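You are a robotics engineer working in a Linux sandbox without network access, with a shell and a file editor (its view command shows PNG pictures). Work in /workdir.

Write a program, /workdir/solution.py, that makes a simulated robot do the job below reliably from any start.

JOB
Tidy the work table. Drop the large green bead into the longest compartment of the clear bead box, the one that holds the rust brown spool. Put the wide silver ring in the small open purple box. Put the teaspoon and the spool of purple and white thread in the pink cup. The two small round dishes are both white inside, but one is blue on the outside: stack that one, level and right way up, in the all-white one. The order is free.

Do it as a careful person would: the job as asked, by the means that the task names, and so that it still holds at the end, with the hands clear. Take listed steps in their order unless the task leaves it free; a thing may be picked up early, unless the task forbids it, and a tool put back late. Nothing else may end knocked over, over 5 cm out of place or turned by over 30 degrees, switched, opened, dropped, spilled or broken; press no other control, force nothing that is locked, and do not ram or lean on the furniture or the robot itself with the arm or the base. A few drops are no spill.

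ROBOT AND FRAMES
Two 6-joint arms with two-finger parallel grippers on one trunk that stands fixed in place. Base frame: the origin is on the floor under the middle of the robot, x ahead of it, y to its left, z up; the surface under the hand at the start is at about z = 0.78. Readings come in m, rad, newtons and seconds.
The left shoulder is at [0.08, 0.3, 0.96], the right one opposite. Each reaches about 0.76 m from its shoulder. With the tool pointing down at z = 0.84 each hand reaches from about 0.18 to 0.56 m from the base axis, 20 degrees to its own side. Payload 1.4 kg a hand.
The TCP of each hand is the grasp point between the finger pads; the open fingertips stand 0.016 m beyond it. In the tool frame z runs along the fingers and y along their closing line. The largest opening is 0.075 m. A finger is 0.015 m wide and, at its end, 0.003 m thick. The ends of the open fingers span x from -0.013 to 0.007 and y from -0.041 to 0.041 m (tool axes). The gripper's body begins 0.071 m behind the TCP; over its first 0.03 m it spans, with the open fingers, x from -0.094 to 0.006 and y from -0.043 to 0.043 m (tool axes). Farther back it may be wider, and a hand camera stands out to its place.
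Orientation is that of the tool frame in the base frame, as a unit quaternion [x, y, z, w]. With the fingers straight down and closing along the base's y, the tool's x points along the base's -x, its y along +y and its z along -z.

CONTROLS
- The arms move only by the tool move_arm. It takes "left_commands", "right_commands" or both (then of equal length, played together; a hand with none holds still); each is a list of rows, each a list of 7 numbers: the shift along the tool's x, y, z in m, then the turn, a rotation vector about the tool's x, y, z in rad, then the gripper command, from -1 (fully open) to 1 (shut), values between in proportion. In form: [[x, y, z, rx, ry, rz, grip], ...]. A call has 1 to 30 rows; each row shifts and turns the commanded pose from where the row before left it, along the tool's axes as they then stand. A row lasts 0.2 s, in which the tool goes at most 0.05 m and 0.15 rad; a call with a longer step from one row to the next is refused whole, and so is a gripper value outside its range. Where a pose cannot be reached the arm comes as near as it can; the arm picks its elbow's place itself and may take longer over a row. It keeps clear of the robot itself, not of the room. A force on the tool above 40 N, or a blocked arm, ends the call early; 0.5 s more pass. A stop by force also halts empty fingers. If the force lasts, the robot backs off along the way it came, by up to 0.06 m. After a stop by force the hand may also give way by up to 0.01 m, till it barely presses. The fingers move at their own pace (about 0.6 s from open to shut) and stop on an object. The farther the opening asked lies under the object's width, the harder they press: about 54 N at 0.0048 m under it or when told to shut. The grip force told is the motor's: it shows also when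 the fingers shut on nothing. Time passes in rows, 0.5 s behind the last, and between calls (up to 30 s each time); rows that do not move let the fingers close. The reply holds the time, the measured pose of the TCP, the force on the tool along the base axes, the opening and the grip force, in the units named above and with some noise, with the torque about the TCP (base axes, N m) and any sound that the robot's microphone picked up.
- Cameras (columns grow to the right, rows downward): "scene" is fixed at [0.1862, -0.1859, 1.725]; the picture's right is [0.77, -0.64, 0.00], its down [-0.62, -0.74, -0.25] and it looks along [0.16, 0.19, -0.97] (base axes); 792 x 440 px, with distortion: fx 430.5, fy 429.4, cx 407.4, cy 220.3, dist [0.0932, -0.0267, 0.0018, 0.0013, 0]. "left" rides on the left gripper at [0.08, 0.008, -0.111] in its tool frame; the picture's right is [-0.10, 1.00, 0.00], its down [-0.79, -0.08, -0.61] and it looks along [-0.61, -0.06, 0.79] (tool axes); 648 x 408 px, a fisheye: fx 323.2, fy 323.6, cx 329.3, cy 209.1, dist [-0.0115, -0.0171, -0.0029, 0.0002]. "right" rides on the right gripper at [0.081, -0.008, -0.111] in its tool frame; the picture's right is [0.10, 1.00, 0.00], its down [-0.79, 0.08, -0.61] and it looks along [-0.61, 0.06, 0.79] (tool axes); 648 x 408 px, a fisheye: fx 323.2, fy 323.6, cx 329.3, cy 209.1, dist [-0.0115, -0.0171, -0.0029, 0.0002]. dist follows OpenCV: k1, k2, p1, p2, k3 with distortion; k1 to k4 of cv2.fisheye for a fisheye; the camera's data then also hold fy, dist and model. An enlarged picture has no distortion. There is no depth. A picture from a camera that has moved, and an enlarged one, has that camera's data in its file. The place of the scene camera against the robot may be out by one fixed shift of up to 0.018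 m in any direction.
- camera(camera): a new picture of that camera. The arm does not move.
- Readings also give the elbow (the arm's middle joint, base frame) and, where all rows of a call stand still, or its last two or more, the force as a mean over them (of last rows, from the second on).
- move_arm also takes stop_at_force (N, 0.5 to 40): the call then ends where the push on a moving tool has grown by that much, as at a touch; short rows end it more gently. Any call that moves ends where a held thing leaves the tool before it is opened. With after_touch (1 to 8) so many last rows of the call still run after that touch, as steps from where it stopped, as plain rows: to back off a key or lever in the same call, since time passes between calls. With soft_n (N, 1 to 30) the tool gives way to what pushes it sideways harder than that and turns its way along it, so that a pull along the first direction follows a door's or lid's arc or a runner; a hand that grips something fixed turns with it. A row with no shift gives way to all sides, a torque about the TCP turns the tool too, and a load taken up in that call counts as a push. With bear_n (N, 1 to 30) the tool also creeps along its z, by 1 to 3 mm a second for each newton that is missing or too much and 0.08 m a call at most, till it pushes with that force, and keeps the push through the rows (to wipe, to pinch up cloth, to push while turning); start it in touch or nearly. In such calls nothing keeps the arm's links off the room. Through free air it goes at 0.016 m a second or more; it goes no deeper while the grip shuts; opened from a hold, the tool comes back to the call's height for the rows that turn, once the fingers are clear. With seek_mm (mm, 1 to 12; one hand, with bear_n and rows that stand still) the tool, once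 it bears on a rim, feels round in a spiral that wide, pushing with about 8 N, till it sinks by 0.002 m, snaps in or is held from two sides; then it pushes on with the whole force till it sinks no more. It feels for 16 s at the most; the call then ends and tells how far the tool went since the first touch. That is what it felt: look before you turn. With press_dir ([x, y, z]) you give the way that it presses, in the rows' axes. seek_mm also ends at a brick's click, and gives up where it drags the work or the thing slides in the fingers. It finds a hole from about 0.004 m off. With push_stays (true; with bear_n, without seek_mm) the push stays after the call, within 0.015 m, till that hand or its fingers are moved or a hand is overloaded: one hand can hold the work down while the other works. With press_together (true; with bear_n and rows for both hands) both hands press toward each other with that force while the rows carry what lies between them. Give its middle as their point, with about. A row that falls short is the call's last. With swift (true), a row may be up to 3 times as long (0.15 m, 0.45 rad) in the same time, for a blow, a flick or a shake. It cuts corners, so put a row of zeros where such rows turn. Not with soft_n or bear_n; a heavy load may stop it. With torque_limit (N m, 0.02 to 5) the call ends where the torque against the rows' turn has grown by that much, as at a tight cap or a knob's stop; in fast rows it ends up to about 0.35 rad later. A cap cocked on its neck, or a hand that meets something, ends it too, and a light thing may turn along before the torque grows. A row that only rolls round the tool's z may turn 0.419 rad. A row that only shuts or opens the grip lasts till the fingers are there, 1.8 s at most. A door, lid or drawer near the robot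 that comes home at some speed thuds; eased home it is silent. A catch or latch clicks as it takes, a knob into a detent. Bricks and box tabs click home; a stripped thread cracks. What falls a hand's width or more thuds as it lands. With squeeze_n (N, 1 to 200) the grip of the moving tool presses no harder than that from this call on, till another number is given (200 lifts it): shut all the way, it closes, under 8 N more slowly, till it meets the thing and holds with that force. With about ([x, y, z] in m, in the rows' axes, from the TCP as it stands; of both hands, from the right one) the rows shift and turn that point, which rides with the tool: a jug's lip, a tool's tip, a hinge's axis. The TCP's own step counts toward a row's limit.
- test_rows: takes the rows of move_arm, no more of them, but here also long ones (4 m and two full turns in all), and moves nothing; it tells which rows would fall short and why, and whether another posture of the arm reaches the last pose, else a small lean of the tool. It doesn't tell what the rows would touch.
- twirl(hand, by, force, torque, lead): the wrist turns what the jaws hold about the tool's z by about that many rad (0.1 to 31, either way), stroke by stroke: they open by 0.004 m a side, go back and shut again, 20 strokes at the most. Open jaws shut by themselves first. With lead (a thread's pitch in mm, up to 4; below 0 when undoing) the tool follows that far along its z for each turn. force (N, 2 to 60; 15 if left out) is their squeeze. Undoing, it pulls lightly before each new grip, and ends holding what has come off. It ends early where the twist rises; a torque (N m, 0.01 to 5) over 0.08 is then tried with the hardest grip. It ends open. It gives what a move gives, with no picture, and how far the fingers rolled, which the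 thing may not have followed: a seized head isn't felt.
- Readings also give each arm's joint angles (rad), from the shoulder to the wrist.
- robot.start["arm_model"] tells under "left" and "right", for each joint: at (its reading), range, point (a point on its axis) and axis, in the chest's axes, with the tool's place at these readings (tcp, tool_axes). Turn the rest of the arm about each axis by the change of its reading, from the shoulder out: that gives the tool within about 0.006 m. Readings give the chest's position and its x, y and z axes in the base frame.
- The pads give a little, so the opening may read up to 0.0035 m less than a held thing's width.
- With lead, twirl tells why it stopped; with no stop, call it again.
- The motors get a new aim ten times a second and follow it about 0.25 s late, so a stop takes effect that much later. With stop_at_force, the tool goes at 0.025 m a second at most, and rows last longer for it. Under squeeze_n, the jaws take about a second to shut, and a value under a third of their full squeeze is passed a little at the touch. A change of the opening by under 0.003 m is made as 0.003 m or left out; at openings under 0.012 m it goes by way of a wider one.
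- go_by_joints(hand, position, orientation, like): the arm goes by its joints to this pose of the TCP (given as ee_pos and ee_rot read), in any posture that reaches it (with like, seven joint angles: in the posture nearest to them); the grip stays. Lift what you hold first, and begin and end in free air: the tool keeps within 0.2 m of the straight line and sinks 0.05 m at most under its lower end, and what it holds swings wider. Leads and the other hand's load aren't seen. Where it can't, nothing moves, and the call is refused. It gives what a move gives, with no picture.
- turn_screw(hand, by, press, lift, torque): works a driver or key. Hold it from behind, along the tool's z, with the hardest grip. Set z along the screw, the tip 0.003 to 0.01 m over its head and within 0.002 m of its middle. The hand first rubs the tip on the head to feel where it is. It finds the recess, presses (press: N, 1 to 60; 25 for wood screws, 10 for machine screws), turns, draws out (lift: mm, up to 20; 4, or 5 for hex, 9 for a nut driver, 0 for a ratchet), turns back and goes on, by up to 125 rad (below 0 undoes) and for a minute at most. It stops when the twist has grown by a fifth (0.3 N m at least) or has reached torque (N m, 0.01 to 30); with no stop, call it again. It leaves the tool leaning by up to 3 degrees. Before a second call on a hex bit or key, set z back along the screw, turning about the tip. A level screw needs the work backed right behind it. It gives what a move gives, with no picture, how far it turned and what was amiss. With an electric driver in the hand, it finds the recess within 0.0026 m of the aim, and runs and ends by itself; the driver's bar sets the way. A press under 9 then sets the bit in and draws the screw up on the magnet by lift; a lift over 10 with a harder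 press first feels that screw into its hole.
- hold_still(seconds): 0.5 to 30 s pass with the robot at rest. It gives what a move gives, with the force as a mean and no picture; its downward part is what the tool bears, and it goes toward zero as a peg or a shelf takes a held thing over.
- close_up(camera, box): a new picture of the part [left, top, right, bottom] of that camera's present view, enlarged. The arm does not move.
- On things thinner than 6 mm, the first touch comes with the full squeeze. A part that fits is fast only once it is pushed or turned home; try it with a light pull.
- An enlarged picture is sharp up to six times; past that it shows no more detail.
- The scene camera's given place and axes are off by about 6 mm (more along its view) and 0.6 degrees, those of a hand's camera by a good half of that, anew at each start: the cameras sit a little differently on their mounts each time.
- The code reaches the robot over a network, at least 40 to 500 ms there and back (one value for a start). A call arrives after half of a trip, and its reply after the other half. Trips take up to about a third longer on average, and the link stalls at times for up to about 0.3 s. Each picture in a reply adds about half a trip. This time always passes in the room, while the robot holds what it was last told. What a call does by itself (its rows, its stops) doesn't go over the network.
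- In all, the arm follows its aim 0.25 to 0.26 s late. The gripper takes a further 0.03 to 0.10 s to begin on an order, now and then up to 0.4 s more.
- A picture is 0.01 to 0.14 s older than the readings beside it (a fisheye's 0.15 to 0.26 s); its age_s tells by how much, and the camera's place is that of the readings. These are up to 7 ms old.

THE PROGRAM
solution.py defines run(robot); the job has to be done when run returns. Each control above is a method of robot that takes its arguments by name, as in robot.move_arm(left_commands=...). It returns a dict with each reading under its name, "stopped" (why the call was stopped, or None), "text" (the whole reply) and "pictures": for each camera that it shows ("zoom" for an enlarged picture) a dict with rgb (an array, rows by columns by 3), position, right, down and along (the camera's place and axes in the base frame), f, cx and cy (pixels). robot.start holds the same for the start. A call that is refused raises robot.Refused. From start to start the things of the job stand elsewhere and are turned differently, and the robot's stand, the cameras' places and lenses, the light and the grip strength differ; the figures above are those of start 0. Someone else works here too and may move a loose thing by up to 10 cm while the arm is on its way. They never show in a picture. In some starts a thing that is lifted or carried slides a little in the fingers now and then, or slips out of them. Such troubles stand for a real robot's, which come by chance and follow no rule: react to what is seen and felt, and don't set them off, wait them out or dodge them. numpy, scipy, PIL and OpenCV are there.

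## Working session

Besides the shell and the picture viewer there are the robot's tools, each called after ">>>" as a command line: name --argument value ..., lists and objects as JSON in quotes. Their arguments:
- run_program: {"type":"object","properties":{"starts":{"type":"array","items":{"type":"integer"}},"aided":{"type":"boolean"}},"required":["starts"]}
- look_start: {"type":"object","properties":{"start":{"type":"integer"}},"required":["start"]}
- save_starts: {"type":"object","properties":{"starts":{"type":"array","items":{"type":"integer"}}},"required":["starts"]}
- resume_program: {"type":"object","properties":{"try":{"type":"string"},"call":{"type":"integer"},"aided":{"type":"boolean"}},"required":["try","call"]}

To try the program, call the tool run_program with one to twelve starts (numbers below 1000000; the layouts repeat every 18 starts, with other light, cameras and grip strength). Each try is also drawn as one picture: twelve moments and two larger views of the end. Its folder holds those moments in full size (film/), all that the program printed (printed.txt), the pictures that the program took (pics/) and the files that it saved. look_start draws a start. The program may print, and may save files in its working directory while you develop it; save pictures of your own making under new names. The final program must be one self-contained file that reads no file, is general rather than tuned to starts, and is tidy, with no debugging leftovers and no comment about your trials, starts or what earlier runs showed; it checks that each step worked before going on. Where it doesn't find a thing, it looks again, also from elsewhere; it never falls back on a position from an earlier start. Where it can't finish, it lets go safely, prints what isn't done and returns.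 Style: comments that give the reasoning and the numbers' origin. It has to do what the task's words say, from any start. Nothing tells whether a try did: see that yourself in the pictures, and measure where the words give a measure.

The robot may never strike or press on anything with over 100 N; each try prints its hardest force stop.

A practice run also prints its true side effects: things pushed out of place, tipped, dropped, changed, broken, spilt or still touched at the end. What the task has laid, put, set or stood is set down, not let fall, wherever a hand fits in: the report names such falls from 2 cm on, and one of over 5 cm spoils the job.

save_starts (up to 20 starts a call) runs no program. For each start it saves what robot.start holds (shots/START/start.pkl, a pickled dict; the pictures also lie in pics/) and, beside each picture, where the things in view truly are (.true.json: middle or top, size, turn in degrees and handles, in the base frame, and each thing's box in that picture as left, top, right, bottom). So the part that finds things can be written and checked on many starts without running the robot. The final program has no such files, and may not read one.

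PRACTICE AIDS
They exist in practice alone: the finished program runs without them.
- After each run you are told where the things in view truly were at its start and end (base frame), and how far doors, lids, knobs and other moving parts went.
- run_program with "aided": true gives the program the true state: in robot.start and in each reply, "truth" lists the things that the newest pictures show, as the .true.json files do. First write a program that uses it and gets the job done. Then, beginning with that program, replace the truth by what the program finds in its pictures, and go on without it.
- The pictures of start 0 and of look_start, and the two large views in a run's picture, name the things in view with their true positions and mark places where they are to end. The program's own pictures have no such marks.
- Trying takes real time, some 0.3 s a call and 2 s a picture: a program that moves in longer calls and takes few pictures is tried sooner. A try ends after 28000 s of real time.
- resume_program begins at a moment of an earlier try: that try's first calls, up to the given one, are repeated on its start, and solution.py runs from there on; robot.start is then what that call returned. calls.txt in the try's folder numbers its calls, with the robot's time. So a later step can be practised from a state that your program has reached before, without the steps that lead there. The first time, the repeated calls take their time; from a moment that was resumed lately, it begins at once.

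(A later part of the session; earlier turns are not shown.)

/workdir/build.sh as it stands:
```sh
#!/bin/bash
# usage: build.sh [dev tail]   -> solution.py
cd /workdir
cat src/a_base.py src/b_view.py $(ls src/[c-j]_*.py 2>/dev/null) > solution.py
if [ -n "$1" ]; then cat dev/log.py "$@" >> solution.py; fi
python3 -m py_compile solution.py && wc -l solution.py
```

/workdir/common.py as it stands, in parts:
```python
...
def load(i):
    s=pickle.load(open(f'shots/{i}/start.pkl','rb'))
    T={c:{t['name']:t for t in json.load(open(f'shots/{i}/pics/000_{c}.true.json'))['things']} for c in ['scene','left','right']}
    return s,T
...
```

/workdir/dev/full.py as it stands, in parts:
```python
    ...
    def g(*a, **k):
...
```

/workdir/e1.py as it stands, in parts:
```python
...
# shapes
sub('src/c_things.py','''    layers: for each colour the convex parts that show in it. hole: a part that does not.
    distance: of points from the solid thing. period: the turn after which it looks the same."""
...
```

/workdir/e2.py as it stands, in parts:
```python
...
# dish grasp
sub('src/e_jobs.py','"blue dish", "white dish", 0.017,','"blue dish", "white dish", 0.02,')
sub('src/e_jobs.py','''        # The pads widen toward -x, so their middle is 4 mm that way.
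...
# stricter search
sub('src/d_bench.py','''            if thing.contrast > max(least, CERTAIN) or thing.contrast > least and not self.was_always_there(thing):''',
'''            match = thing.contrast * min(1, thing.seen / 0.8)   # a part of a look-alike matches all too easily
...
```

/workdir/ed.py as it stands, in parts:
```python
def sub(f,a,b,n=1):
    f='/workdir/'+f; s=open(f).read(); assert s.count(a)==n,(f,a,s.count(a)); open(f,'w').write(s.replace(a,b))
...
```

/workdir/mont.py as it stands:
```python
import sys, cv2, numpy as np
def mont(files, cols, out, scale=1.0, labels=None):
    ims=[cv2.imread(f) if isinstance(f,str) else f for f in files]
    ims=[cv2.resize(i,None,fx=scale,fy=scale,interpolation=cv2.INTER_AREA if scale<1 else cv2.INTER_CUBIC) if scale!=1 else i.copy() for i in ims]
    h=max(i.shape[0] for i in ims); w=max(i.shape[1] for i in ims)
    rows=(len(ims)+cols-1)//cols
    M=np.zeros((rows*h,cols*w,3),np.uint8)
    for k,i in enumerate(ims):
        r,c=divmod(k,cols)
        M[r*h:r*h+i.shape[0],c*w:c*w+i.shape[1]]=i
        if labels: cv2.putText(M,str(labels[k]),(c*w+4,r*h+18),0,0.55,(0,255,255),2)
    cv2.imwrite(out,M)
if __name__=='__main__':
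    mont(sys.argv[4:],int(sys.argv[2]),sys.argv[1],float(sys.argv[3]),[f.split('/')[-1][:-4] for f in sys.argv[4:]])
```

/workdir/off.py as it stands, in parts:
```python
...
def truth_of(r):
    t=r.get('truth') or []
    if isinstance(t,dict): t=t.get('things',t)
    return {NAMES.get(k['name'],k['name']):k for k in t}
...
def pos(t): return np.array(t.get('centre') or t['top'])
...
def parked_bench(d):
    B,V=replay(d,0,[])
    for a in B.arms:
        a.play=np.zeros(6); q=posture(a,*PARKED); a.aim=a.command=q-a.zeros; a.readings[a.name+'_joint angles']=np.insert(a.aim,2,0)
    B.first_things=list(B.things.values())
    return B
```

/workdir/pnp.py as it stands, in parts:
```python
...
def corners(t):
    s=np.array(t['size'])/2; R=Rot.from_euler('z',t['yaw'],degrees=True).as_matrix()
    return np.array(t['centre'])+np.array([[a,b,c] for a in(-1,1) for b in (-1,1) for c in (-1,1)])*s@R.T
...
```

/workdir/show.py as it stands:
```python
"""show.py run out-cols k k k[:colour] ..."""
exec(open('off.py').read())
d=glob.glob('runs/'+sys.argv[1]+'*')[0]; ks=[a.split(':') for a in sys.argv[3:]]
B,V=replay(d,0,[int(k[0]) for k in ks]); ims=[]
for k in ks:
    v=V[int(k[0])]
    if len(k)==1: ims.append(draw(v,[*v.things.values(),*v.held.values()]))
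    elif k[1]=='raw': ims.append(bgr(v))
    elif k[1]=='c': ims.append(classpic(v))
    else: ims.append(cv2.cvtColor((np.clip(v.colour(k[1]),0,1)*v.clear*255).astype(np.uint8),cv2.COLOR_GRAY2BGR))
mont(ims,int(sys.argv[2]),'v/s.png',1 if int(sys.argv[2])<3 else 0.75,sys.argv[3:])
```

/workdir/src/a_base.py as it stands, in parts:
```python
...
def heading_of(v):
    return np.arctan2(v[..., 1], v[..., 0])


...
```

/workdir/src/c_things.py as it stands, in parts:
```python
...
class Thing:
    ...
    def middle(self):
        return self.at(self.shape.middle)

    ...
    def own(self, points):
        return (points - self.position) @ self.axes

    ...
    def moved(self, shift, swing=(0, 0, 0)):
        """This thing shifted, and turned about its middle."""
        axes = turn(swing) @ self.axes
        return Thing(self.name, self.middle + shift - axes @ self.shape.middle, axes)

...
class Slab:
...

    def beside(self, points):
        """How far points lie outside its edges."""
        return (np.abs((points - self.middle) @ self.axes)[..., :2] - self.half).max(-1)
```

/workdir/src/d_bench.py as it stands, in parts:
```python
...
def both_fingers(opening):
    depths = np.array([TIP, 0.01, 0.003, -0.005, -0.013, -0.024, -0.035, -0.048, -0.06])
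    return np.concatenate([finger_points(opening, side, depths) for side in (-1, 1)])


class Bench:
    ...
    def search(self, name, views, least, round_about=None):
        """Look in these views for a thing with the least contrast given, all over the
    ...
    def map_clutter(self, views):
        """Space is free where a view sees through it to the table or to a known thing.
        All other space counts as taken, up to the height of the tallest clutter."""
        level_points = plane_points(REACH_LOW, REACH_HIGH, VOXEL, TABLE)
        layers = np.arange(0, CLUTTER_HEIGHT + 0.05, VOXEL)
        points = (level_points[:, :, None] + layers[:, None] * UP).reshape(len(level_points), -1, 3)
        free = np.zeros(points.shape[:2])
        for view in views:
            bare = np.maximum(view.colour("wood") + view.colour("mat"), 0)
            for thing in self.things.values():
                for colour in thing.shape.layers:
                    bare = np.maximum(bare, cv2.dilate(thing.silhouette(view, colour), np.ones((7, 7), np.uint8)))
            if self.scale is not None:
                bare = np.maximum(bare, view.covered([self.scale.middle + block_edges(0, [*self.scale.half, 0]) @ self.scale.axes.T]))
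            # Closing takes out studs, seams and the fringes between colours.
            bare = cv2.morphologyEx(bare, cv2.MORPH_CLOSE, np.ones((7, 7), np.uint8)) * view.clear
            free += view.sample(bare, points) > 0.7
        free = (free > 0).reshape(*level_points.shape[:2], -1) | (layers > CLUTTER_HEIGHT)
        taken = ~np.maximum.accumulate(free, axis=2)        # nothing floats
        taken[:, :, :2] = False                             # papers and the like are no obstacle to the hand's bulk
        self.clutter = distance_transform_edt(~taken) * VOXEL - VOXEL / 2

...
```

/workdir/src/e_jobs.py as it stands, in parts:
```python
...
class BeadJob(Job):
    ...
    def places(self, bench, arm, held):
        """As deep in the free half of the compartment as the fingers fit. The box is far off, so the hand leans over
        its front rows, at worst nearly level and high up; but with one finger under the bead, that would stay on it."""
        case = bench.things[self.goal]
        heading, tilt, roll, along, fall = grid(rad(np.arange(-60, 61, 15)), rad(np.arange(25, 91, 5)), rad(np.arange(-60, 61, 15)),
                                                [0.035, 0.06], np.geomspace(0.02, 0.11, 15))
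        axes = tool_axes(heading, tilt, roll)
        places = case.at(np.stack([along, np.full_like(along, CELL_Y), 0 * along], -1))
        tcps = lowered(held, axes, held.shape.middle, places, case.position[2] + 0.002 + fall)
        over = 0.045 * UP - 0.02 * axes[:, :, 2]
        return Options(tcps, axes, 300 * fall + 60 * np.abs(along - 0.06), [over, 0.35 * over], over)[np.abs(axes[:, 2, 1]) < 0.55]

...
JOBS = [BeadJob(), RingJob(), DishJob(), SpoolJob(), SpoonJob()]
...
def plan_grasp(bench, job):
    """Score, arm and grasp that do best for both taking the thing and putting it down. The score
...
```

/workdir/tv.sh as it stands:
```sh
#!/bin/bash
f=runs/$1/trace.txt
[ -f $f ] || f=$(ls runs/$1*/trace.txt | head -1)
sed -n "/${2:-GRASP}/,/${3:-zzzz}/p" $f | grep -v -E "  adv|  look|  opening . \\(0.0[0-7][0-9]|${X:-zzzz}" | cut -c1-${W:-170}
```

```bash
cd /workdir && for r in 67 74 85 89 92 103; do grep -E "PLACE bead|RELEASE bead" runs/030_start$r/trace.txt | tail -2 | cut -c1-140; done; for r in 030_start85 030_start89 030_start92 029_start79; do echo == $r; W=140 ./tv.sh $r "GRASP blue" "opening . (0.0, 45)" | head -12; done
```

```text
 75 p28 135.5 PLACE bead -22 [0.752 0.069 0.875] h-14 t75 camz-38 low0.862 held (1.0 0.0 11.9) [-0.8   0.26  0.54] [-0.56  0.   -0.83] c0.00
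 79 p29 140.7 RELEASE bead [0.763 0.066 0.871] c0.00 s0.00 err(8.7 -1.3 3.1) low0.862 tilt 46
 85 p30 179.8 PLACE bead -22 [0.754 0.067 0.849] h-29 t70 camz-27 low0.839 held (-2.7 -0.0 9.1) [0. 1. 0.] [ 0. -0. -1.] c0.00 open 0.0172 (
 89 p31 185.8 RELEASE bead [0.762 0.062 0.849] c0.00 s0.00 err(2.4 -1.3 0.4) low0.840 tilt 71
 71 p28 135.4 PLACE bead -23 [0.752 0.067 0.876] h-14 t75 camz-38 low0.862 held (1.8 0.0 11.9) [-0.8   0.26  0.54] [-0.56  0.   -0.83] c0.00
 77 p29 142.8 RELEASE bead [0.763 0.064 0.87 ] c0.00 s0.00 err(8.6 0.7 2.1) low0.861 tilt 46
 74 p28 149.6 PLACE bead -18 [0.75  0.044 0.859] h-15 t70 camz-27 low0.846 held (1.1 -0.0 11.1) [-0.91 -0.    0.41] [-0.41  0.   -0.91] c0.0
 80 p29 157.2 RELEASE bead [0.759 0.04  0.855] c0.00 s0.00 err(1.1 -1.3 5.2) low0.847 tilt 49
 86 p31 163.0 PLACE bead -21 [0.753 0.068 0.85 ] h-29 t70 camz-27 low0.839 held (-2.0 -0.0 9.5) [0.26 0.97 0.  ] [ 0. -0. -1.] c0.00 open 0.
 91 p32 168.6 RELEASE bead [0.762 0.061 0.85 ] c0.00 s0.00 err(0.8 -3.7 -1.2) low0.841 tilt 71
 79 p28 149.1 PLACE bead -22 [0.751 0.069 0.874] h-14 t75 camz-38 low0.862 held (-0.5 0.0 11.9) [-0.8   0.26  0.54] [-0.56  0.   -0.83] c0.0
 84 p29 155.2 RELEASE bead [0.763 0.067 0.87 ] c0.00 s0.00 err(7.2 0.9 4.2) low0.861 tilt 47
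== 030_start85
128 p38 220.3 GRASP blue dish 11 right [ 0.701 -0.182  0.824] h0 t48 camz+74 cpu0
129 p38 221.5   opening r (0.02,) 0.0203 0.1 [ 0.2424 -0.5257  0.9805]
132 p39 225.5 follow_up True blue dish [ 0.756 -0.185  0.827] c0.92 s1.00 err(-1.8 -0.5 13.3)
136 p40 230.3 follow_up False blue dish [ 0.756 -0.185  0.827] c0.92 s1.00 err(66.2 3.5 13.3)
136 p40 230.3 SETBACK in take the blue dish is not where it was
139 p40 237.5 find_again blue dish
145 p42 250.2 found True blue dish [ 0.691 -0.191  0.826] c0.91 s1.00 err(0.7 -1.8 12.3)
147 p42 255.4 GRASP blue dish 11 right [ 0.643 -0.223  0.823] h38 t48 camz+74 cpu0
148 p42 256.3   opening r (0.02,) 0.0203 0.1 [ 0.2484 -0.5248  0.9808]
151 p43 259.8 follow_up True blue dish [ 0.689 -0.192  0.828] c0.88 s1.00 err(-1.2 -2.6 13.9)
154 p44 263.7 follow_up True blue dish [ 0.687 -0.192  0.829] c0.67 s0.90 err(-2.7 -3.5 14.5)
159 p44 271.2   opening r (0.0, 45) 0.0104 41.5 [ 0.6439 -0.2239  0.8303]
== 030_start89
128 p38 238.7 GRASP blue dish 11 right [ 0.702 -0.203  0.824] h15 t48 camz+74 cpu0
129 p38 240.1   opening r (0.02,) 0.0205 0.1 [ 0.2459 -0.5121  0.981 ]
132 p39 245.3 follow_up True blue dish [ 0.757 -0.185  0.826] c0.91 s1.00 err(-0.8 0.4 12.4)
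135 p40 249.7 follow_up False blue dish [ 0.757 -0.185  0.826] c0.91 s1.00 err(67.2 7.4 12.4)
135 p40 249.7 SETBACK in take the blue dish is not where it was
138 p40 258.2 find_again blue dish
144 p42 266.7 found True blue dish [ 0.69  -0.191  0.826] c0.83 s1.00 err(-0.0 0.6 12.0)
146 p42 273.4 GRASP blue dish 11 right [ 0.638 -0.217  0.823] h31 t48 camz+75 cpu0
147 p42 274.4   opening r (0.02,) 0.0205 0.0 [ 0.2505 -0.5119  0.9807]
150 p43 278.1 follow_up True blue dish [ 0.688 -0.192  0.828] c0.91 s1.00 err(-2.2 -0.5 13.8)
152 p44 281.4 follow_up True blue dish [ 0.686 -0.193  0.828] c0.70 s0.91 err(-3.6 -1.2 14.3)
156 p44 288.4   opening r (0.0, 45) 0.0115 44.5 [ 0.6359 -0.2177  0.8265]
== 030_start92
138 p41 244.1 GRASP blue dish 11 right [ 0.707 -0.212  0.824] h22 t48 camz+74 cpu0
139 p41 245.3   opening r (0.02,) 0.0198 0.1 [ 0.2419 -0.5281  0.983 ]
142 p42 250.4 follow_up True blue dish [ 0.76  -0.187  0.826] c0.87 s1.00 err(1.6 -1.7 11.6)
145 p43 254.3 follow_up False blue dish [ 0.76  -0.187  0.826] c0.87 s1.00 err(56.6 7.3 11.6)
145 p43 254.3 SETBACK in take the blue dish is not where it was
148 p43 262.8 find_again blue dish
154 p45 275.3 found True blue dish [ 0.704 -0.196  0.827] c0.77 s0.98 err(1.3 -2.0 12.8)
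156 p45 280.2 GRASP blue dish 11 right [ 0.653 -0.221  0.824] h30 t48 camz+75 cpu0
157 p45 281.0   opening r (0.02,) 0.0198 0.1 [ 0.2484 -0.5297  0.9819]
160 p46 284.5 follow_up True blue dish [ 0.703 -0.197  0.827] c0.88 s1.00 err(0.3 -2.9 13.4)
163 p47 288.4 follow_up True blue dish [ 0.702 -0.197  0.827] c0.72 s0.90 err(-0.6 -3.0 13.2)
169 p47 296.5   opening r (0.0, 45) 0.0112 38.2 [ 0.6553 -0.2232  0.829 ]
== 029_start79
138 p42 243.0 GRASP blue dish 11 right [ 0.706 -0.11   0.824] h22 t48 camz+74 cpu0
139 p42 244.3   opening r (0.02,) 0.0205 0.1 [ 0.2468 -0.5137  0.9835]
142 p43 249.5 follow_up True blue dish [ 0.756 -0.086  0.827] c0.91 s1.00 err(-1.8 -0.6 12.6)
144 p44 252.4 follow_up True blue dish [ 0.698 -0.113  0.827] c0.80 s0.82 err(-1.6 -0.2 13.0)
144 p44 252.4 SETBACK in take the blue dish is not where it was
147 p44 261.0 find_again blue dish
153 p46 269.8 found True blue dish [ 0.699 -0.113  0.828] c0.81 s1.00 err(-0.9 0.2 13.6)
155 p46 275.9 GRASP blue dish 11 right [ 0.647 -0.138  0.824] h31 t49 camz+74 cpu0
156 p46 276.8   opening r (0.02,) 0.0205 0.1 [ 0.2507 -0.5134  0.9822]
159 p47 280.6 follow_up True blue dish [ 0.696 -0.113  0.829] c0.91 s1.00 err(-3.5 -0.5 14.7)
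161 p48 283.5 follow_up True blue dish [ 0.694 -0.114  0.829] c0.70 s0.91 err(-5.5 -1.4 15.0)
165 p48 289.8   opening r (0.0, 45) 0.0108 36.9 [ 0.6444 -0.1377  0.8287]
```

```bash
cd /workdir && cat > t42.py <<'E'
exec(open('off.py').read())
for d in sorted(glob.glob('runs/02[6-9]*')+glob.glob('runs/03*')):
    try: S=pickle.load(open(d+'/bench.pkl','rb')); log=pickle.load(open(d+'/log.pkl','rb'))
    except Exception as e: continue
    T=truth_of(log[0][3]); sc=S['slabs'][1]
    b=T.get('bead scale tare button')
    if b is None or sc is None: print(d,'none',sc is None); continue
    p=pos(b); own=(p-sc['middle'])@sc['axes']
    print(d,'half',(sc['half']*1e3).round(),'ang %.0f'%np.degrees(heading_of(sc['axes'][:,0])),'top %.4f'%sc['middle'][2],'button rel',((p-sc['middle'])*1e3).round(),'from edges',((sc['half']-np.abs(own[:2]))*1e3).round(), b.get('size') if d.endswith('58') else '')
E
python3 t42.py; python3 show.py 030_start85 2 42:raw 43 44 45
```

```text
runs/026_start58 half [ 83. 107.] ang 90 top 0.8031 button rel [-88. -56.  -0.] from edges [27. 19.] None
runs/026_start59 half [ 83. 107.] ang 90 top 0.8025 button rel [-86. -58.   0.] from edges [25. 21.] 
runs/026_start60 half [107.  83.] ang 0 top 0.8031 button rel [-84. -56.  -0.] from edges [23. 27.] 
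runs/026_start61 half [ 85. 105.] ang 90 top 0.8023 button rel [-82. -58.   1.] from edges [27. 23.] 
runs/026_start62 half [105.  83.] ang 0 top 0.8043 button rel [-84. -58.  -1.] from edges [21. 25.] 
runs/026_start63 half [ 83. 105.] ang 90 top 0.8029 button rel [-88. -58.   0.] from edges [25. 17.] 
runs/028_start64 half [103.  83.] ang 0 top 0.8034 button rel [-86. -62.  -0.] from edges [17. 21.] 
runs/028_start66 half [ 85. 107.] ang 90 top 0.8036 button rel [-86. -58.  -1.] from edges [27. 21.] 
runs/028_start67 half [ 83. 103.] ang 90 top 0.8023 button rel [-88. -60.   1.] from edges [23. 15.] 
runs/028_start68 half [ 83. 105.] ang 90 top 0.8028 button rel [-88. -60.   0.] from edges [23. 17.] 
runs/028_start70 half [ 83. 107.] ang 90 top 0.8039 button rel [-86. -58.  -1.] from edges [25. 21.] 
runs/028_start71 half [105.  83.] ang 0 top 0.8028 button rel [-82. -60.   0.] from edges [23. 23.] 
runs/029_start65 half [ 83. 105.] ang 90 top 0.8038 button rel [-86. -58.  -1.] from edges [25. 19.] 
runs/029_start67 half [ 83. 103.] ang 90 top 0.8025 button rel [-88. -60.   1.] from edges [23. 15.] 
runs/029_start69 half [ 83. 105.] ang 90 top 0.8036 button rel [-92. -60.  -1.] from edges [23. 13.] 
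runs/029_start70 half [ 83. 107.] ang 90 top 0.8048 button rel [-82. -58.  -2.] from edges [25. 25.] 
runs/029_start79 half [107.  83.] ang 0 top 0.8026 button rel [-84. -60.   0.] from edges [23. 23.] 
runs/030_start103 half [103.  83.] ang 0 top 0.8024 button rel [-88. -60.   1.] from edges [15. 23.] 
runs/030_start67 half [ 83. 103.] ang 90 top 0.8023 button rel [-88. -60.   1.] from edges [23. 15.] 
runs/030_start74 half [ 83. 105.] ang 90 top 0.8027 button rel [-86. -60.   0.] from edges [23. 19.] 
runs/030_start85 half [ 81. 103.] ang 90 top 0.8023 button rel [-84. -58.   1.] from edges [23. 19.] 
runs/030_start89 half [107.  83.] ang 0 top 0.8027 button rel [-84. -60.   0.] from edges [23. 23.] 
runs/030_start92 half [ 83. 107.] ang 90 top 0.8029 button rel [-84. -56.   0.] from edges [27. 23.] 
```

View /workdir/v/s.png

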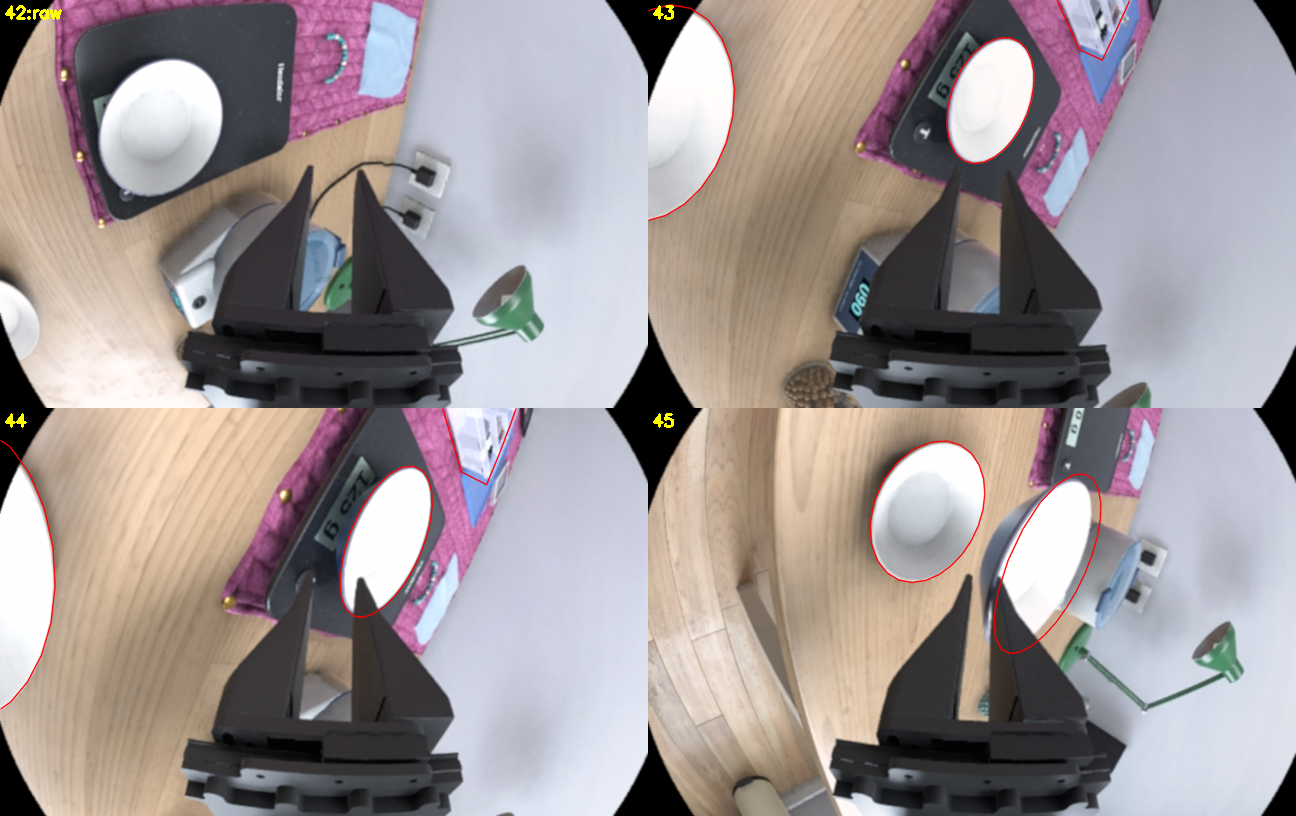

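```bash
cd /workdir && python3 - <<'E'
from ed import *
sub('src/d_bench.py','''        if self.scale is not None:
            nearest = np.minimum(nearest, np.maximum(points[..., 2] + give - self.scale.middle[2], self.scale.beside(points)))
''','''        if self.scale is not None:
            above = points[..., 2] - self.scale.middle[2]
            # Its tare key, which no finger may touch, is 18 mm across and sits 22 mm from both edges in one of its corners.
            off_key = np.linalg.norm(self.scale.beyond_edges(points) + 0.022, axis=-1) - 0.017
            nearest = np.min([nearest, np.maximum(above + give, self.scale.beside(points)), np.maximum(above - 0.004, off_key)], 0)
''')
sub('src/c_things.py','''    def beside(self, points):
        """How far points lie outside its edges."""
        return (np.abs((points - self.middle) @ self.axes)[..., :2] - self.half).max(-1)''','''    def beyond_edges(self, points):
        return np.abs((points - self.middle) @ self.axes)[..., :2] - self.half

    def beside(self, points):
        """How far points lie outside it."""
        return self.beyond_edges(points).max(-1)''')
sub('src/e_jobs.py','[0.035, 0.06], np.geomspace','[0.045, 0.06], np.geomspace')
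E
cat > t43.py <<'E'
exec(open('off.py').read())
rng=np.random.default_rng(0)
for d in sys.argv[1:]:
    B=parked_bench('runs/'+d); job=JOBS[2]; dish=B.things['blue dish']; log=pickle.load(open('runs/'+d+'/log.pkl','rb')); key=pos(truth_of(log[0][3])['bead scale tare button'])
    out=[]
    for dx,dy in [(0,0)]+[(x,y) for x in (-.04,-.055,-.07,-.085) for y in (-.05,-.03,-.01,.01,.04)]:
        B.things['blue dish']=dish.moved(np.array([dx,dy,0])); tot,arm,g=plan_grasp(B,job)
        if g is None: out.append('none'); continue
        P=g.tcps+both_fingers(0.02)@g.axes.T; low=P[P[:,2]<key[2]+.006]
        out.append('%.0f/%.0f'%(tot,1e3*np.linalg.norm((low-key)[:,:2],axis=1).min() if len(low) else 99))
    print(d,' '.join(out))
E
python3 t43.py 030_start85 029_start70 029_start65
cat > t44.py <<'E'
import re,glob,pickle,numpy as np
exec(open('off.py').read())
for d in sorted(glob.glob('runs/02[2-9]*')+glob.glob('runs/03*')):
    try: L=open(d+'/trace.txt').read().split('\n'); log=pickle.load(open(d+'/log.pkl','rb'))
    except Exception: continue
    c=pos(truth_of(log[0][3])['cell'])
    for i,l in enumerate(L):
        if 'RELEASE bead' in l and 'err' in l:
            p=np.array(re.search(r'\[(.*?)\]',l).group(1).split(),float); e=np.array(re.search(r'err\((.*?)\)',l).group(1).split(),float)
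            pl=[x for x in L[:i] if 'PLACE bead' in x]
            if pl and abs(p[0]-c[0])<.03: print(d[5:],c[:2],re.search(r' t\d+',pl[-1]).group(0),'true off %.0f'%((p[0]-c[0])*1e3-e[0]),'aim off %.0f'%((p[0]-c[0])*1e3),'err',e)
E
python3 t44.py
```

```text
030_start85 11/64 0/21 11/30 11/37 11/57 11/72 4/21 11/27 11/38 11/50 11/72 9/23 11/34 10/44 11/47 11/67 11/35 11/23 11/30 11/32 11/50
029_start70 7/69 -inf/37 5/36 7/49 7/62 7/62 -inf/33 7/29 7/42 7/41 7/54 6/25 7/31 7/34 7/65 7/54 7/38 7/43 7/39 7/53 7/99
029_start65 11/62 11/25 11/43 11/56 11/36 11/60 11/28 11/48 11/62 9/68 11/48 10/36 11/50 11/64 11/77 11/47 11/34 11/30 11/25 11/33 11/51
022_start10 [0.71 0.05]  t61 true off 2 aim off 2 err [-0.4  0.7 -0.8]
022_start15 [0.71 0.1 ]  t55 true off -2 aim off 4 err [ 6.5 -0.4  1.1]
022_start16 [0.61 0.05]  t41 true off 4 aim off 2 err [-2.1 -0.1  1.8]
022_start17 [0.76 0.1 ]  t61 true off 0 aim off 0 err [-0.2  0.8 -1.6]
022_start5 [0.71 0.15]  t54 true off -2 aim off 0 err [ 1.7 -0.7  4.2]
022_start9 [0.71 0.15]  t54 true off -4 aim off -2 err [ 2.1 -2.5  2.3]
026_start58 [0.66 0.1 ]  t54 true off -0 aim off 1 err [ 1.5 -3.8  3.3]
026_start59 [0.71 0.15]  t54 true off -2 aim off -1 err [ 1.  -2.1  1.9]
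026_start60 [0.66 0.1 ]  t48 true off 0 aim off -2 err [-2.1 -3.7 -0.2]
026_start61 [0.76 0.2 ]  t62 true off -3 aim off -2 err [ 0.7 -1.3  1.8]
026_start62 [0.71 0.05]  t62 true off 0 aim off 2 err [ 1.9  4.2 10.1]
026_start63 [0.71 0.15]  t54 true off -4 aim off 0 err [ 3.7 -3.6  0.8]
028_start64 [0.71 0.05]  t62 true off -3 aim off 1 err [4.3 1.1 4.1]
028_start66 [0.61 0.1 ]  t34 true off -1 aim off -3 err [-1.9 -2.4  0.1]
028_start67 [0.76 0.1 ]  t69 true off -2 aim off 4 err [ 5.6  2.7 -5.3]
028_start68 [0.71 0.1 ]  t54 true off -3 aim off -1 err [ 2.4 -1.5  4.3]
028_start70 [0.61 0.05]  t41 true off 1 aim off -1 err [-2.  -0.2  0.2]
028_start71 [0.76 0.1 ]  t61 true off 1 aim off 0 err [-0.7  1.3  0.4]
029_start65 [0.66 0.15]  t50 true off 3 aim off 1 err [-1.5 -3.1 -0.4]
029_start69 [0.71 0.1 ]  t59 true off -3 aim off 5 err [7.7 1.7 2.7]
029_start70 [0.61 0.05]  t39 true off 1 aim off -1 err [-2.4 -0.6  1.3]
029_start79 [0.76 0.2 ]  t59 true off -2 aim off -1 err [ 0.5  4.7 -0.7]
030_start103 [0.76 0.1 ]  t75 true off -4 aim off 3 err [7.2 0.9 4.2]
030_start67 [0.76 0.1 ]  t75 true off -6 aim off 3 err [ 8.7 -1.3  3.1]
030_start74 [0.76 0.1 ]  t70 true off -0 aim off 2 err [ 2.4 -1.3  0.4]
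030_start85 [0.76 0.1 ]  t75 true off -6 aim off 3 err [8.6 0.7 2.1]
030_start89 [0.76 0.1 ]  t70 true off -2 aim off -1 err [ 1.1 -1.3  5.2]
030_start92 [0.76 0.1 ]  t70 true off 1 aim off 2 err [ 0.8 -3.7 -1.2]
```

```bash
cd /workdir && ./build.sh dev/full.py && cp -r src src_bak_031
```

```text
2246 solution.py
```

>>> run_program --starts '[104,105,106,108,109,111]' --aided true

```text
start 104: the program ran to its end; ended at 459 s after 262 calls; force stops 0; side effects: none; picture: runs/031_start104/film.png
truly, at the start (base frame, m): large green ceramic bead middle [0.487, 0.258, 0.787], turned 49.0 degrees; long cell of the bead box top [0.71, 0.1, 0.786], turned -90.0 degrees; wide silver ring middle [0.481, 0.342, 0.783], turned -96.0 degrees; flat bracelet box middle [0.368, 0.238, 0.793], turned -141.0 degrees; bead spoon middle [0.333, 0.055, 0.787], turned -116.0 degrees; weighing cup middle [0.504, -0.018, 0.818], turned 162.0 degrees; spool of purple and white waxed thread middle [0.342, -0.162, 0.799], turned -157.0 degrees; dish for finished pieces middle [0.708, -0.185, 0.814], turned -90.0 degrees; trinket dish middle [0.41, -0.343, 0.792], turned -133.0 degrees; bead scale tare button middle [0.604, -0.24, 0.803], slid to -0.0 (shut 0.0, open 0.002); start key of the ultrasonic cleaner middle [0.633, -0.39, 0.831], slid to -0.0 (shut 0.0, open 0.002); silver flower link middle [0.659, 0.199, 0.789], turned -114.0 degrees; silver flower link middle [0.658, 0.185, 0.787], turned -48.0 degrees; silver flower link middle [0.672, 0.206, 0.788], turned -42.0 degrees; lid middle [0.615, -0.54, 0.874], turned -90.0 degrees; bead scale middle [0.69, -0.185, 0.793], turned -90.0 degrees
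truly, at the end (base frame, m): large green ceramic bead middle [0.71, 0.008, 0.795], turned -101.0 degrees; long cell of the bead box top [0.71, 0.1, 0.786], turned -90.0 degrees; wide silver ring middle [0.368, 0.236, 0.786], turned -81.0 degrees; flat bracelet box middle [0.368, 0.238, 0.793], turned -141.0 degrees; bead spoon middle [0.528, -0.032, 0.853], turned 142.0 degrees; weighing cup middle [0.504, -0.018, 0.818], turned 162.0 degrees; spool of purple and white waxed thread middle [0.502, -0.018, 0.829], turned 104.0 degrees; dish for finished pieces middle [0.409, -0.347, 0.803], turned -176.0 degrees; trinket dish middle [0.41, -0.343, 0.792], turned -133.0 degrees; brass bangle middle [0.43, 0.7, 0.784], turned -90.0 degrees; lid middle [0.615, -0.54, 0.874], turned -90.0 degrees; lid middle [0.615, -0.635, 0.874], turned -90.0 degrees; jar of wooden beads middle [0.615, -0.54, 0.829], turned -90.0 degrees; jar of turquoise glass beads middle [0.615, -0.635, 0.829], turned -90.0 degrees; start key of the ultrasonic cleaner middle [0.633, -0.39, 0.831], slid to -0.0 (shut 0.0, open 0.002); start key of the UV lamp middle [0.665, 0.525, 0.869], slid to -0.0 (shut 0.0, open 0.002)
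truly, parts that move: bead scale tare button slides from 0 (shut) to 2 (open) mm: -0 at the start, -0 to -0 on the way, -0 at the end; start key of the ultrasonic cleaner slides from 0 (shut) to 2 (open) mm: -0 at the start, -0 to -0 on the way, -0 at the end; lid of the ultrasonic cleaner turns from 0 (shut) to 102 (open) degrees: -0 at the start, -0 to -0 on the way, -0 at the end; start key of the UV lamp slides from 0 (shut) to 2 (open) mm: -0 at the start, -0 to -0 on the way, -0 at the end; tray of the UV lamp slides from 0 (shut) to 92 (open) mm: 0 at the start, 0 to 0 on the way, 0 at the end
The bead is in the bead box.
The ring is in the purple box.
The blue dish is in the white dish.
The spool is in the cup.
The spoon is in the cup.
calls 262 cpu 66

start 105: the program ran to its end; ended at 450 s after 265 calls; force stops 0; side effects: none; picture: runs/031_start105/film.png
truly, at the start (base frame, m): large green ceramic bead middle [0.514, 0.074, 0.787], turned -24.0 degrees; long cell of the bead box top [0.71, 0.1, 0.786], turned -90.0 degrees; wide silver ring middle [0.378, 0.309, 0.783], turned 52.0 degrees; flat bracelet box middle [0.395, 0.224, 0.793], turned 94.0 degrees; bead spoon middle [0.47, 0.104, 0.787], turned -90.0 degrees; weighing cup middle [0.386, 0.006, 0.818], turned 154.0 degrees; spool of purple and white waxed thread middle [0.423, -0.129, 0.799], turned 178.0 degrees; dish for finished pieces middle [0.708, -0.185, 0.814], turned -90.0 degrees; trinket dish middle [0.374, -0.335, 0.792], turned 14.0 degrees; bead scale tare button middle [0.604, -0.24, 0.803], slid to -0.0 (shut 0.0, open 0.002); start key of the ultrasonic cleaner middle [0.633, -0.39, 0.831], slid to -0.0 (shut 0.0, open 0.002); silver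 flower link middle [0.659, 0.199, 0.789], turned -114.0 degrees; silver flower link middle [0.658, 0.185, 0.787], turned -48.0 degrees; silver flower link middle [0.672, 0.206, 0.788], turned -42.0 degrees; silver flower link middle [0.669, 0.195, 0.788], turned -70.0 degrees; lid middle [0.615, -0.54, 0.874], turned -90.0 degrees
truly, at the end (base frame, m): large green ceramic bead middle [0.717, 0.047, 0.793], turned -6.0 degrees; long cell of the bead box top [0.71, 0.1, 0.786], turned -90.0 degrees; wide silver ring middle [0.395, 0.223, 0.786], turned -127.0 degrees; flat bracelet box middle [0.395, 0.224, 0.793], turned 94.0 degrees; bead spoon middle [0.423, 0.005, 0.85], turned 173.0 degrees; weighing cup middle [0.386, 0.006, 0.818], turned 154.0 degrees; spool of purple and white waxed thread middle [0.381, 0.004, 0.829], turned 150.0 degrees; dish for finished pieces middle [0.371, -0.335, 0.803], turned -166.0 degrees; trinket dish middle [0.374, -0.335, 0.792], turned 14.0 degrees; lid middle [0.615, -0.54, 0.874], turned -90.0 degrees; lid middle [0.615, -0.635, 0.874], turned -90.0 degrees; jar of wooden beads middle [0.615, -0.54, 0.829], turned -90.0 degrees; jar of turquoise glass beads middle [0.615, -0.635, 0.829], turned -90.0 degrees; start key of the UV lamp middle [0.665, 0.525, 0.869], slid to -0.0 (shut 0.0, open 0.002); start key of the ultrasonic cleaner middle [0.633, -0.39, 0.831], slid to -0.0 (shut 0.0, open 0.002)
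truly, parts that move: bead scale tare button slides from 0 (shut) to 2 (open) mm: -0 at the start, -0 to -0 on the way, -0 at the end; start key of the ultrasonic cleaner slides from 0 (shut) to 2 (open) mm: -0 at the start, -0 to -0 on the way, -0 at the end; lid of the ultrasonic cleaner turns from 0 (shut) to 102 (open) degrees: -0 at the start, -0 to -0 on the way, -0 at the end; start key of the UV lamp slides from 0 (shut) to 2 (open) mm: -0 at the start, -0 to -0 on the way, -0 at the end
The bead is in the bead box.
The ring is in the purple box.
The blue dish is in the white dish.
The spool is in the cup.
The spoon is in the cup.
calls 265 cpu 65

start 106: the program ran to its end; ended at 481 s after 252 calls; force stops 0; side effects: none; picture: runs/031_start106/film.png
truly, at the start (base frame, m): large green ceramic bead middle [0.383, -0.016, 0.787], turned -50.0 degrees; long cell of the bead box top [0.61, 0.05, 0.786], turned -90.0 degrees; wide silver ring middle [0.324, 0.167, 0.783], turned -6.0 degrees; flat bracelet box middle [0.244, 0.176, 0.793], turned -98.0 degrees; bead spoon middle [0.228, 0.013, 0.787], turned 84.0 degrees; weighing cup middle [0.371, -0.103, 0.818], turned 13.0 degrees; spool of purple and white waxed thread middle [0.259, -0.117, 0.799], turned 135.0 degrees; dish for finished pieces middle [0.608, -0.235, 0.814], turned -90.0 degrees; trinket dish middle [0.26, -0.262, 0.792], turned 37.0 degrees; bead scale tare button middle [0.504, -0.29, 0.803], slid to -0.0 (shut 0.0, open 0.002); bead scale middle [0.59, -0.235, 0.793], turned -90.0 degrees; silver flower link middle [0.559, 0.149, 0.789], turned -114.0 degrees; start key of the UV lamp middle [0.565, 0.475, 0.869], slid to -0.0 (shut 0.0, open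 0.002); silver flower link middle [0.572, 0.156, 0.788], turned -42.0 degrees; silver flower link middle [0.558, 0.135, 0.787], turned -48.0 degrees; ultrasonic cleaner middle [0.616, -0.44, 0.833], turned -90.0 degrees
truly, at the end (base frame, m): large green ceramic bead middle [0.611, -0.01, 0.793], turned -137.0 degrees; long cell of the bead box top [0.61, 0.05, 0.786], turned -90.0 degrees; wide silver ring middle [0.242, 0.176, 0.786], turned -33.0 degrees; flat bracelet box middle [0.244, 0.176, 0.793], turned -98.0 degrees; bead spoon middle [0.371, -0.068, 0.851], turned -95.0 degrees; weighing cup middle [0.371, -0.103, 0.818], turned 13.0 degrees; spool of purple and white waxed thread middle [0.373, -0.108, 0.829], turned 57.0 degrees; dish for finished pieces middle [0.259, -0.262, 0.803], turned 17.0 degrees; trinket dish middle [0.261, -0.259, 0.792], turned 33.0 degrees; brass bangle middle [0.33, 0.65, 0.784], turned -90.0 degrees; lid middle [0.515, -0.59, 0.874], turned -90.0 degrees; jar of wooden beads middle [0.515, -0.59, 0.829], turned -90.0 degrees; start key of the ultrasonic cleaner middle [0.533, -0.44, 0.831], slid to -0.0 (shut 0.0, open 0.002); lid middle [0.515, -0.685, 0.874], turned -90.0 degrees; start key of the UV lamp middle [0.565, 0.475, 0.869], slid to -0.0 (shut 0.0, open 0.002); mould of pink resin gel middle [0.505, 0.65, 0.788], turned -90.0 degrees
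truly, parts that move: bead scale tare button slides from 0 (shut) to 2 (open) mm: -0 at the start, -0 to -0 on the way, -0 at the end; start key of the UV lamp slides from 0 (shut) to 2 (open) mm: -0 at the start, -0 to -0 on the way, -0 at the end; lid of the ultrasonic cleaner turns from 0 (shut) to 102 (open) degrees: -0 at the start, -0 to -0 on the way, -0 at the end; start key of the ultrasonic cleaner slides from 0 (shut) to 2 (open) mm: -0 at the start, -0 to -0 on the way, -0 at the end; tray of the UV lamp slides from 0 (shut) to 92 (open) mm: 0 at the start, 0 to 0 on the way, 0 at the end
The bead is in the bead box.
The ring is in the purple box.
The blue dish is in the white dish.
The spool is in the cup.
The spoon is in the cup.
calls 252 cpu 72

start 108: the program ran to its end; ended at 436 s after 257 calls; force stops 0; side effects: none; picture: runs/031_start108/film.png
truly, at the start (base frame, m): large green ceramic bead middle [0.419, 0.223, 0.787], turned -47.0 degrees; long cell of the bead box top [0.66, 0.15, 0.786], turned -90.0 degrees; wide silver ring middle [0.439, 0.352, 0.783], turned 33.0 degrees; flat bracelet box middle [0.338, 0.222, 0.793], turned -162.0 degrees; bead spoon middle [0.318, 0.094, 0.787], turned -19.0 degrees; weighing cup middle [0.462, -0.003, 0.818], turned -85.0 degrees; spool of purple and white waxed thread middle [0.334, -0.011, 0.799], turned 95.0 degrees; dish for finished pieces middle [0.658, -0.135, 0.814], turned -90.0 degrees; trinket dish middle [0.338, -0.169, 0.792], turned -166.0 degrees; start key of the ultrasonic cleaner middle [0.583, -0.34, 0.831], slid to -0.0 (shut 0.0, open 0.002); bead scale tare button middle [0.554, -0.19, 0.803], slid to -0.0 (shut 0.0, open 0.002); silver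 flower link middle [0.609, 0.249, 0.789], turned -114.0 degrees; silver flower link middle [0.608, 0.235, 0.787], turned -48.0 degrees; silver flower link middle [0.619, 0.245, 0.788], turned -70.0 degrees; silver flower link middle [0.622, 0.256, 0.788], turned -42.0 degrees; lid middle [0.565, -0.49, 0.874], turned -90.0 degrees
truly, at the end (base frame, m): large green ceramic bead middle [0.666, 0.092, 0.793], turned 27.0 degrees; long cell of the bead box top [0.66, 0.15, 0.786], turned -90.0 degrees; wide silver ring middle [0.354, 0.157, 0.786], turned 137.0 degrees; flat bracelet box middle [0.355, 0.157, 0.793], turned -170.0 degrees; bead spoon middle [0.493, -0.007, 0.853], turned -175.0 degrees; weighing cup middle [0.464, -0.004, 0.818], turned -84.0 degrees; spool of purple and white waxed thread middle [0.462, -0.005, 0.829], turned 176.0 degrees; dish for finished pieces middle [0.338, -0.169, 0.803], turned -37.0 degrees; trinket dish middle [0.336, -0.173, 0.792], turned -168.0 degrees; lid middle [0.565, -0.49, 0.874], turned -90.0 degrees; lid middle [0.565, -0.585, 0.874], turned -90.0 degrees; jar of wooden beads middle [0.565, -0.49, 0.829], turned -90.0 degrees; jar of turquoise glass beads middle [0.565, -0.585, 0.829], turned -90.0 degrees; start key of the UV lamp middle [0.615, 0.575, 0.869], slid to -0.0 (shut 0.0, open 0.002); start key of the ultrasonic cleaner middle [0.583, -0.34, 0.831], slid to -0.0 (shut 0.0, open 0.002); tray of the UV lamp middle [0.615, 0.615, 0.802], slid to 0.0 (shut 0.0, open 0.092)
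truly, parts that move: start key of the ultrasonic cleaner slides from 0 (shut) to 2 (open) mm: -0 at the start, -0 to -0 on the way, -0 at the end; bead scale tare button slides from 0 (shut) to 2 (open) mm: -0 at the start, -0 to -0 on the way, -0 at the end; lid of the ultrasonic cleaner turns from 0 (shut) to 102 (open) degrees: -0 at the start, -0 to -0 on the way, -0 at the end; start key of the UV lamp slides from 0 (shut) to 2 (open) mm: -0 at the start, -0 to -0 on the way, -0 at the end; tray of the UV lamp slides from 0 (shut) to 92 (open) mm: 0 at the start, 0 to 0 on the way, 0 at the end
The bead is in the bead box.
The ring is in the purple box.
The blue dish is in the white dish.
The spool is in the cup.
The spoon is in the cup.
calls 257 cpu 70

start 109: the program ran to its end; ended at 625 s after 315 calls; force stops 0; side effects: none; picture: runs/031_start109/film.png
truly, at the start (base frame, m): large green ceramic bead middle [0.443, 0.047, 0.787], turned -102.0 degrees; long cell of the bead box top [0.66, 0.1, 0.786], turned -90.0 degrees; wide silver ring middle [0.458, 0.284, 0.783], turned -92.0 degrees; flat bracelet box middle [0.374, 0.21, 0.793], turned -48.0 degrees; bead spoon middle [0.312, 0.058, 0.787], turned 5.0 degrees; weighing cup middle [0.436, -0.024, 0.818], turned 176.0 degrees; spool of purple and white waxed thread middle [0.333, -0.04, 0.799], turned 86.0 degrees; dish for finished pieces middle [0.658, -0.185, 0.814], turned -90.0 degrees; trinket dish middle [0.392, -0.229, 0.792], turned -148.0 degrees; bead scale tare button middle [0.554, -0.24, 0.803], slid to -0.0 (shut 0.0, open 0.002); start key of the ultrasonic cleaner middle [0.583, -0.39, 0.831], slid to -0.0 (shut 0.0, open 0.002); silver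 flower link middle [0.611, 0.207, 0.787], turned -10.0 degrees; silver flower link middle [0.609, 0.199, 0.789], turned -114.0 degrees; silver flower link middle [0.622, 0.206, 0.788], turned -42.0 degrees; silver flower link middle [0.619, 0.195, 0.788], turned -70.0 degrees; silver moon charm middle [0.617, 0.163, 0.788], turned -145.0 degrees
truly, at the end (base frame, m): large green ceramic bead middle [0.657, 0.04, 0.795], turned 85.0 degrees; long cell of the bead box top [0.66, 0.1, 0.786], turned -90.0 degrees; wide silver ring middle [0.375, 0.211, 0.786], turned -46.0 degrees; flat bracelet box middle [0.374, 0.21, 0.793], turned -48.0 degrees; bead spoon middle [0.44, 0.011, 0.853], turned -97.0 degrees; weighing cup middle [0.438, -0.02, 0.818], turned 174.0 degrees; spool of purple and white waxed thread middle [0.441, -0.023, 0.829], turned -114.0 degrees; dish for finished pieces middle [0.395, -0.227, 0.803], turned -54.0 degrees; trinket dish middle [0.392, -0.229, 0.792], turned -148.0 degrees; lid middle [0.565, -0.54, 0.874], turned -90.0 degrees; lid middle [0.565, -0.635, 0.874], turned -90.0 degrees; jar of wooden beads middle [0.565, -0.54, 0.829], turned -90.0 degrees; jar of turquoise glass beads middle [0.565, -0.635, 0.829], turned -90.0 degrees; start key of the ultrasonic cleaner middle [0.583, -0.39, 0.831], slid to -0.0 (shut 0.0, open 0.002); bead scale tare button middle [0.554, -0.24, 0.803], slid to -0.0 (shut 0.0, open 0.002)
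truly, parts that move: bead scale tare button slides from 0 (shut) to 2 (open) mm: -0 at the start, -0 to -0 on the way, -0 at the end; start key of the ultrasonic cleaner slides from 0 (shut) to 2 (open) mm: -0 at the start, -0 to -0 on the way, -0 at the end; lid of the ultrasonic cleaner turns from 0 (shut) to 102 (open) degrees: -0 at the start, -0 to -0 on the way, -0 at the end; start key of the UV lamp slides from 0 (shut) to 2 (open) mm: -0 at the start, -0 to -0 on the way, -0 at the end; tray of the UV lamp slides from 0 (shut) to 92 (open) mm: 0 at the start, 0 to 0 on the way, 0 at the end
Setback with the bead: the bead is not where it was.
Setback with the spool: the left arm was stopped: stopped in row 8 (left hand): the held thing left the tool; the commanded pose is now the measured one.
The bead is in the bead box.
The ring is in the purple box.
The blue dish is in the white dish.
The spool is in the cup.
The spoon is in the cup.
calls 315 cpu 87

start 111: the program ran to its end; ended at 482 s after 287 calls; force stops 0; side effects: none; picture: runs/031_start111/film.png
truly, at the start (base frame, m): large green ceramic bead middle [0.524, 0.173, 0.787], turned -119.0 degrees; long cell of the bead box top [0.71, 0.05, 0.786], turned -90.0 degrees; wide silver ring middle [0.464, 0.306, 0.783], turned -63.0 degrees; flat bracelet box middle [0.387, 0.19, 0.793], turned 83.0 degrees; bead spoon middle [0.396, 0.009, 0.787], turned -178.0 degrees; weighing cup middle [0.507, -0.092, 0.818], turned -94.0 degrees; spool of purple and white waxed thread middle [0.407, -0.144, 0.799], turned 104.0 degrees; dish for finished pieces middle [0.708, -0.235, 0.814], turned -90.0 degrees; trinket dish middle [0.448, -0.39, 0.792], turned 179.0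 degrees; bead scale tare button middle [0.604, -0.29, 0.803], slid to -0.0 (shut 0.0, open 0.002); start key of the ultrasonic cleaner middle [0.633, -0.44, 0.831], slid to -0.0 (shut 0.0, open 0.002); bead scale middle [0.69, -0.235, 0.793], turned -90.0 degrees; silver flower link middle [0.659, 0.149, 0.789], turned -114.0 degrees; silver flower link middle [0.658, 0.135, 0.787], turned -48.0 degrees; silver flower link middle [0.672, 0.156, 0.788], turned -42.0 degrees; ultrasonic cleaner middle [0.716, -0.44, 0.833], turned -90.0 degrees
truly, at the end (base frame, m): large green ceramic bead middle [0.718, 0.013, 0.793], turned -120.0 degrees; long cell of the bead box top [0.71, 0.05, 0.786], turned -90.0 degrees; wide silver ring middle [0.387, 0.188, 0.786], turned 117.0 degrees; flat bracelet box middle [0.387, 0.19, 0.793], turned 83.0 degrees; bead spoon middle [0.493, -0.078, 0.853], turned 114.0 degrees; weighing cup middle [0.504, -0.09, 0.818], turned -93.0 degrees; spool of purple and white waxed thread middle [0.508, -0.095, 0.829], turned 118.0 degrees; dish for finished pieces middle [0.448, -0.39, 0.803], turned -51.0 degrees; trinket dish middle [0.444, -0.392, 0.792], turned -178.0 degrees; lid middle [0.615, -0.59, 0.874], turned -90.0 degrees; jar of wooden beads middle [0.615, -0.59, 0.829], turned -90.0 degrees; start key of the ultrasonic cleaner middle [0.633, -0.44, 0.831], slid to -0.0 (shut 0.0, open 0.002)
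truly, parts that move: bead scale tare button slides from 0 (shut) to 2 (open) mm: -0 at the start, -0 to -0 on the way, -0 at the end; start key of the ultrasonic cleaner slides from 0 (shut) to 2 (open) mm: -0 at the start, -0 to -0 on the way, -0 at the end; lid of the ultrasonic cleaner turns from 0 (shut) to 102 (open) degrees: -0 at the start, -0 to -0 on the way, -0 at the end; tray of the UV lamp slides from 0 (shut) to 92 (open) mm: 0 at the start, 0 to 0 on the way, 0 at the end; start key of the UV lamp slides from 0 (shut) to 2 (open) mm: -0 at the start, -0 to -0 on the way, -0 at the end
Setback with the spoon: the left arm was stopped: stopped in row 10 (left hand): the held thing left the tool; the commanded pose is now the measured one.
The bead is in the bead box.
The ring is in the purple box.
The blue dish is in the white dish.
The spool is in the cup.
The spoon is in the cup.
calls 287 cpu 72
```

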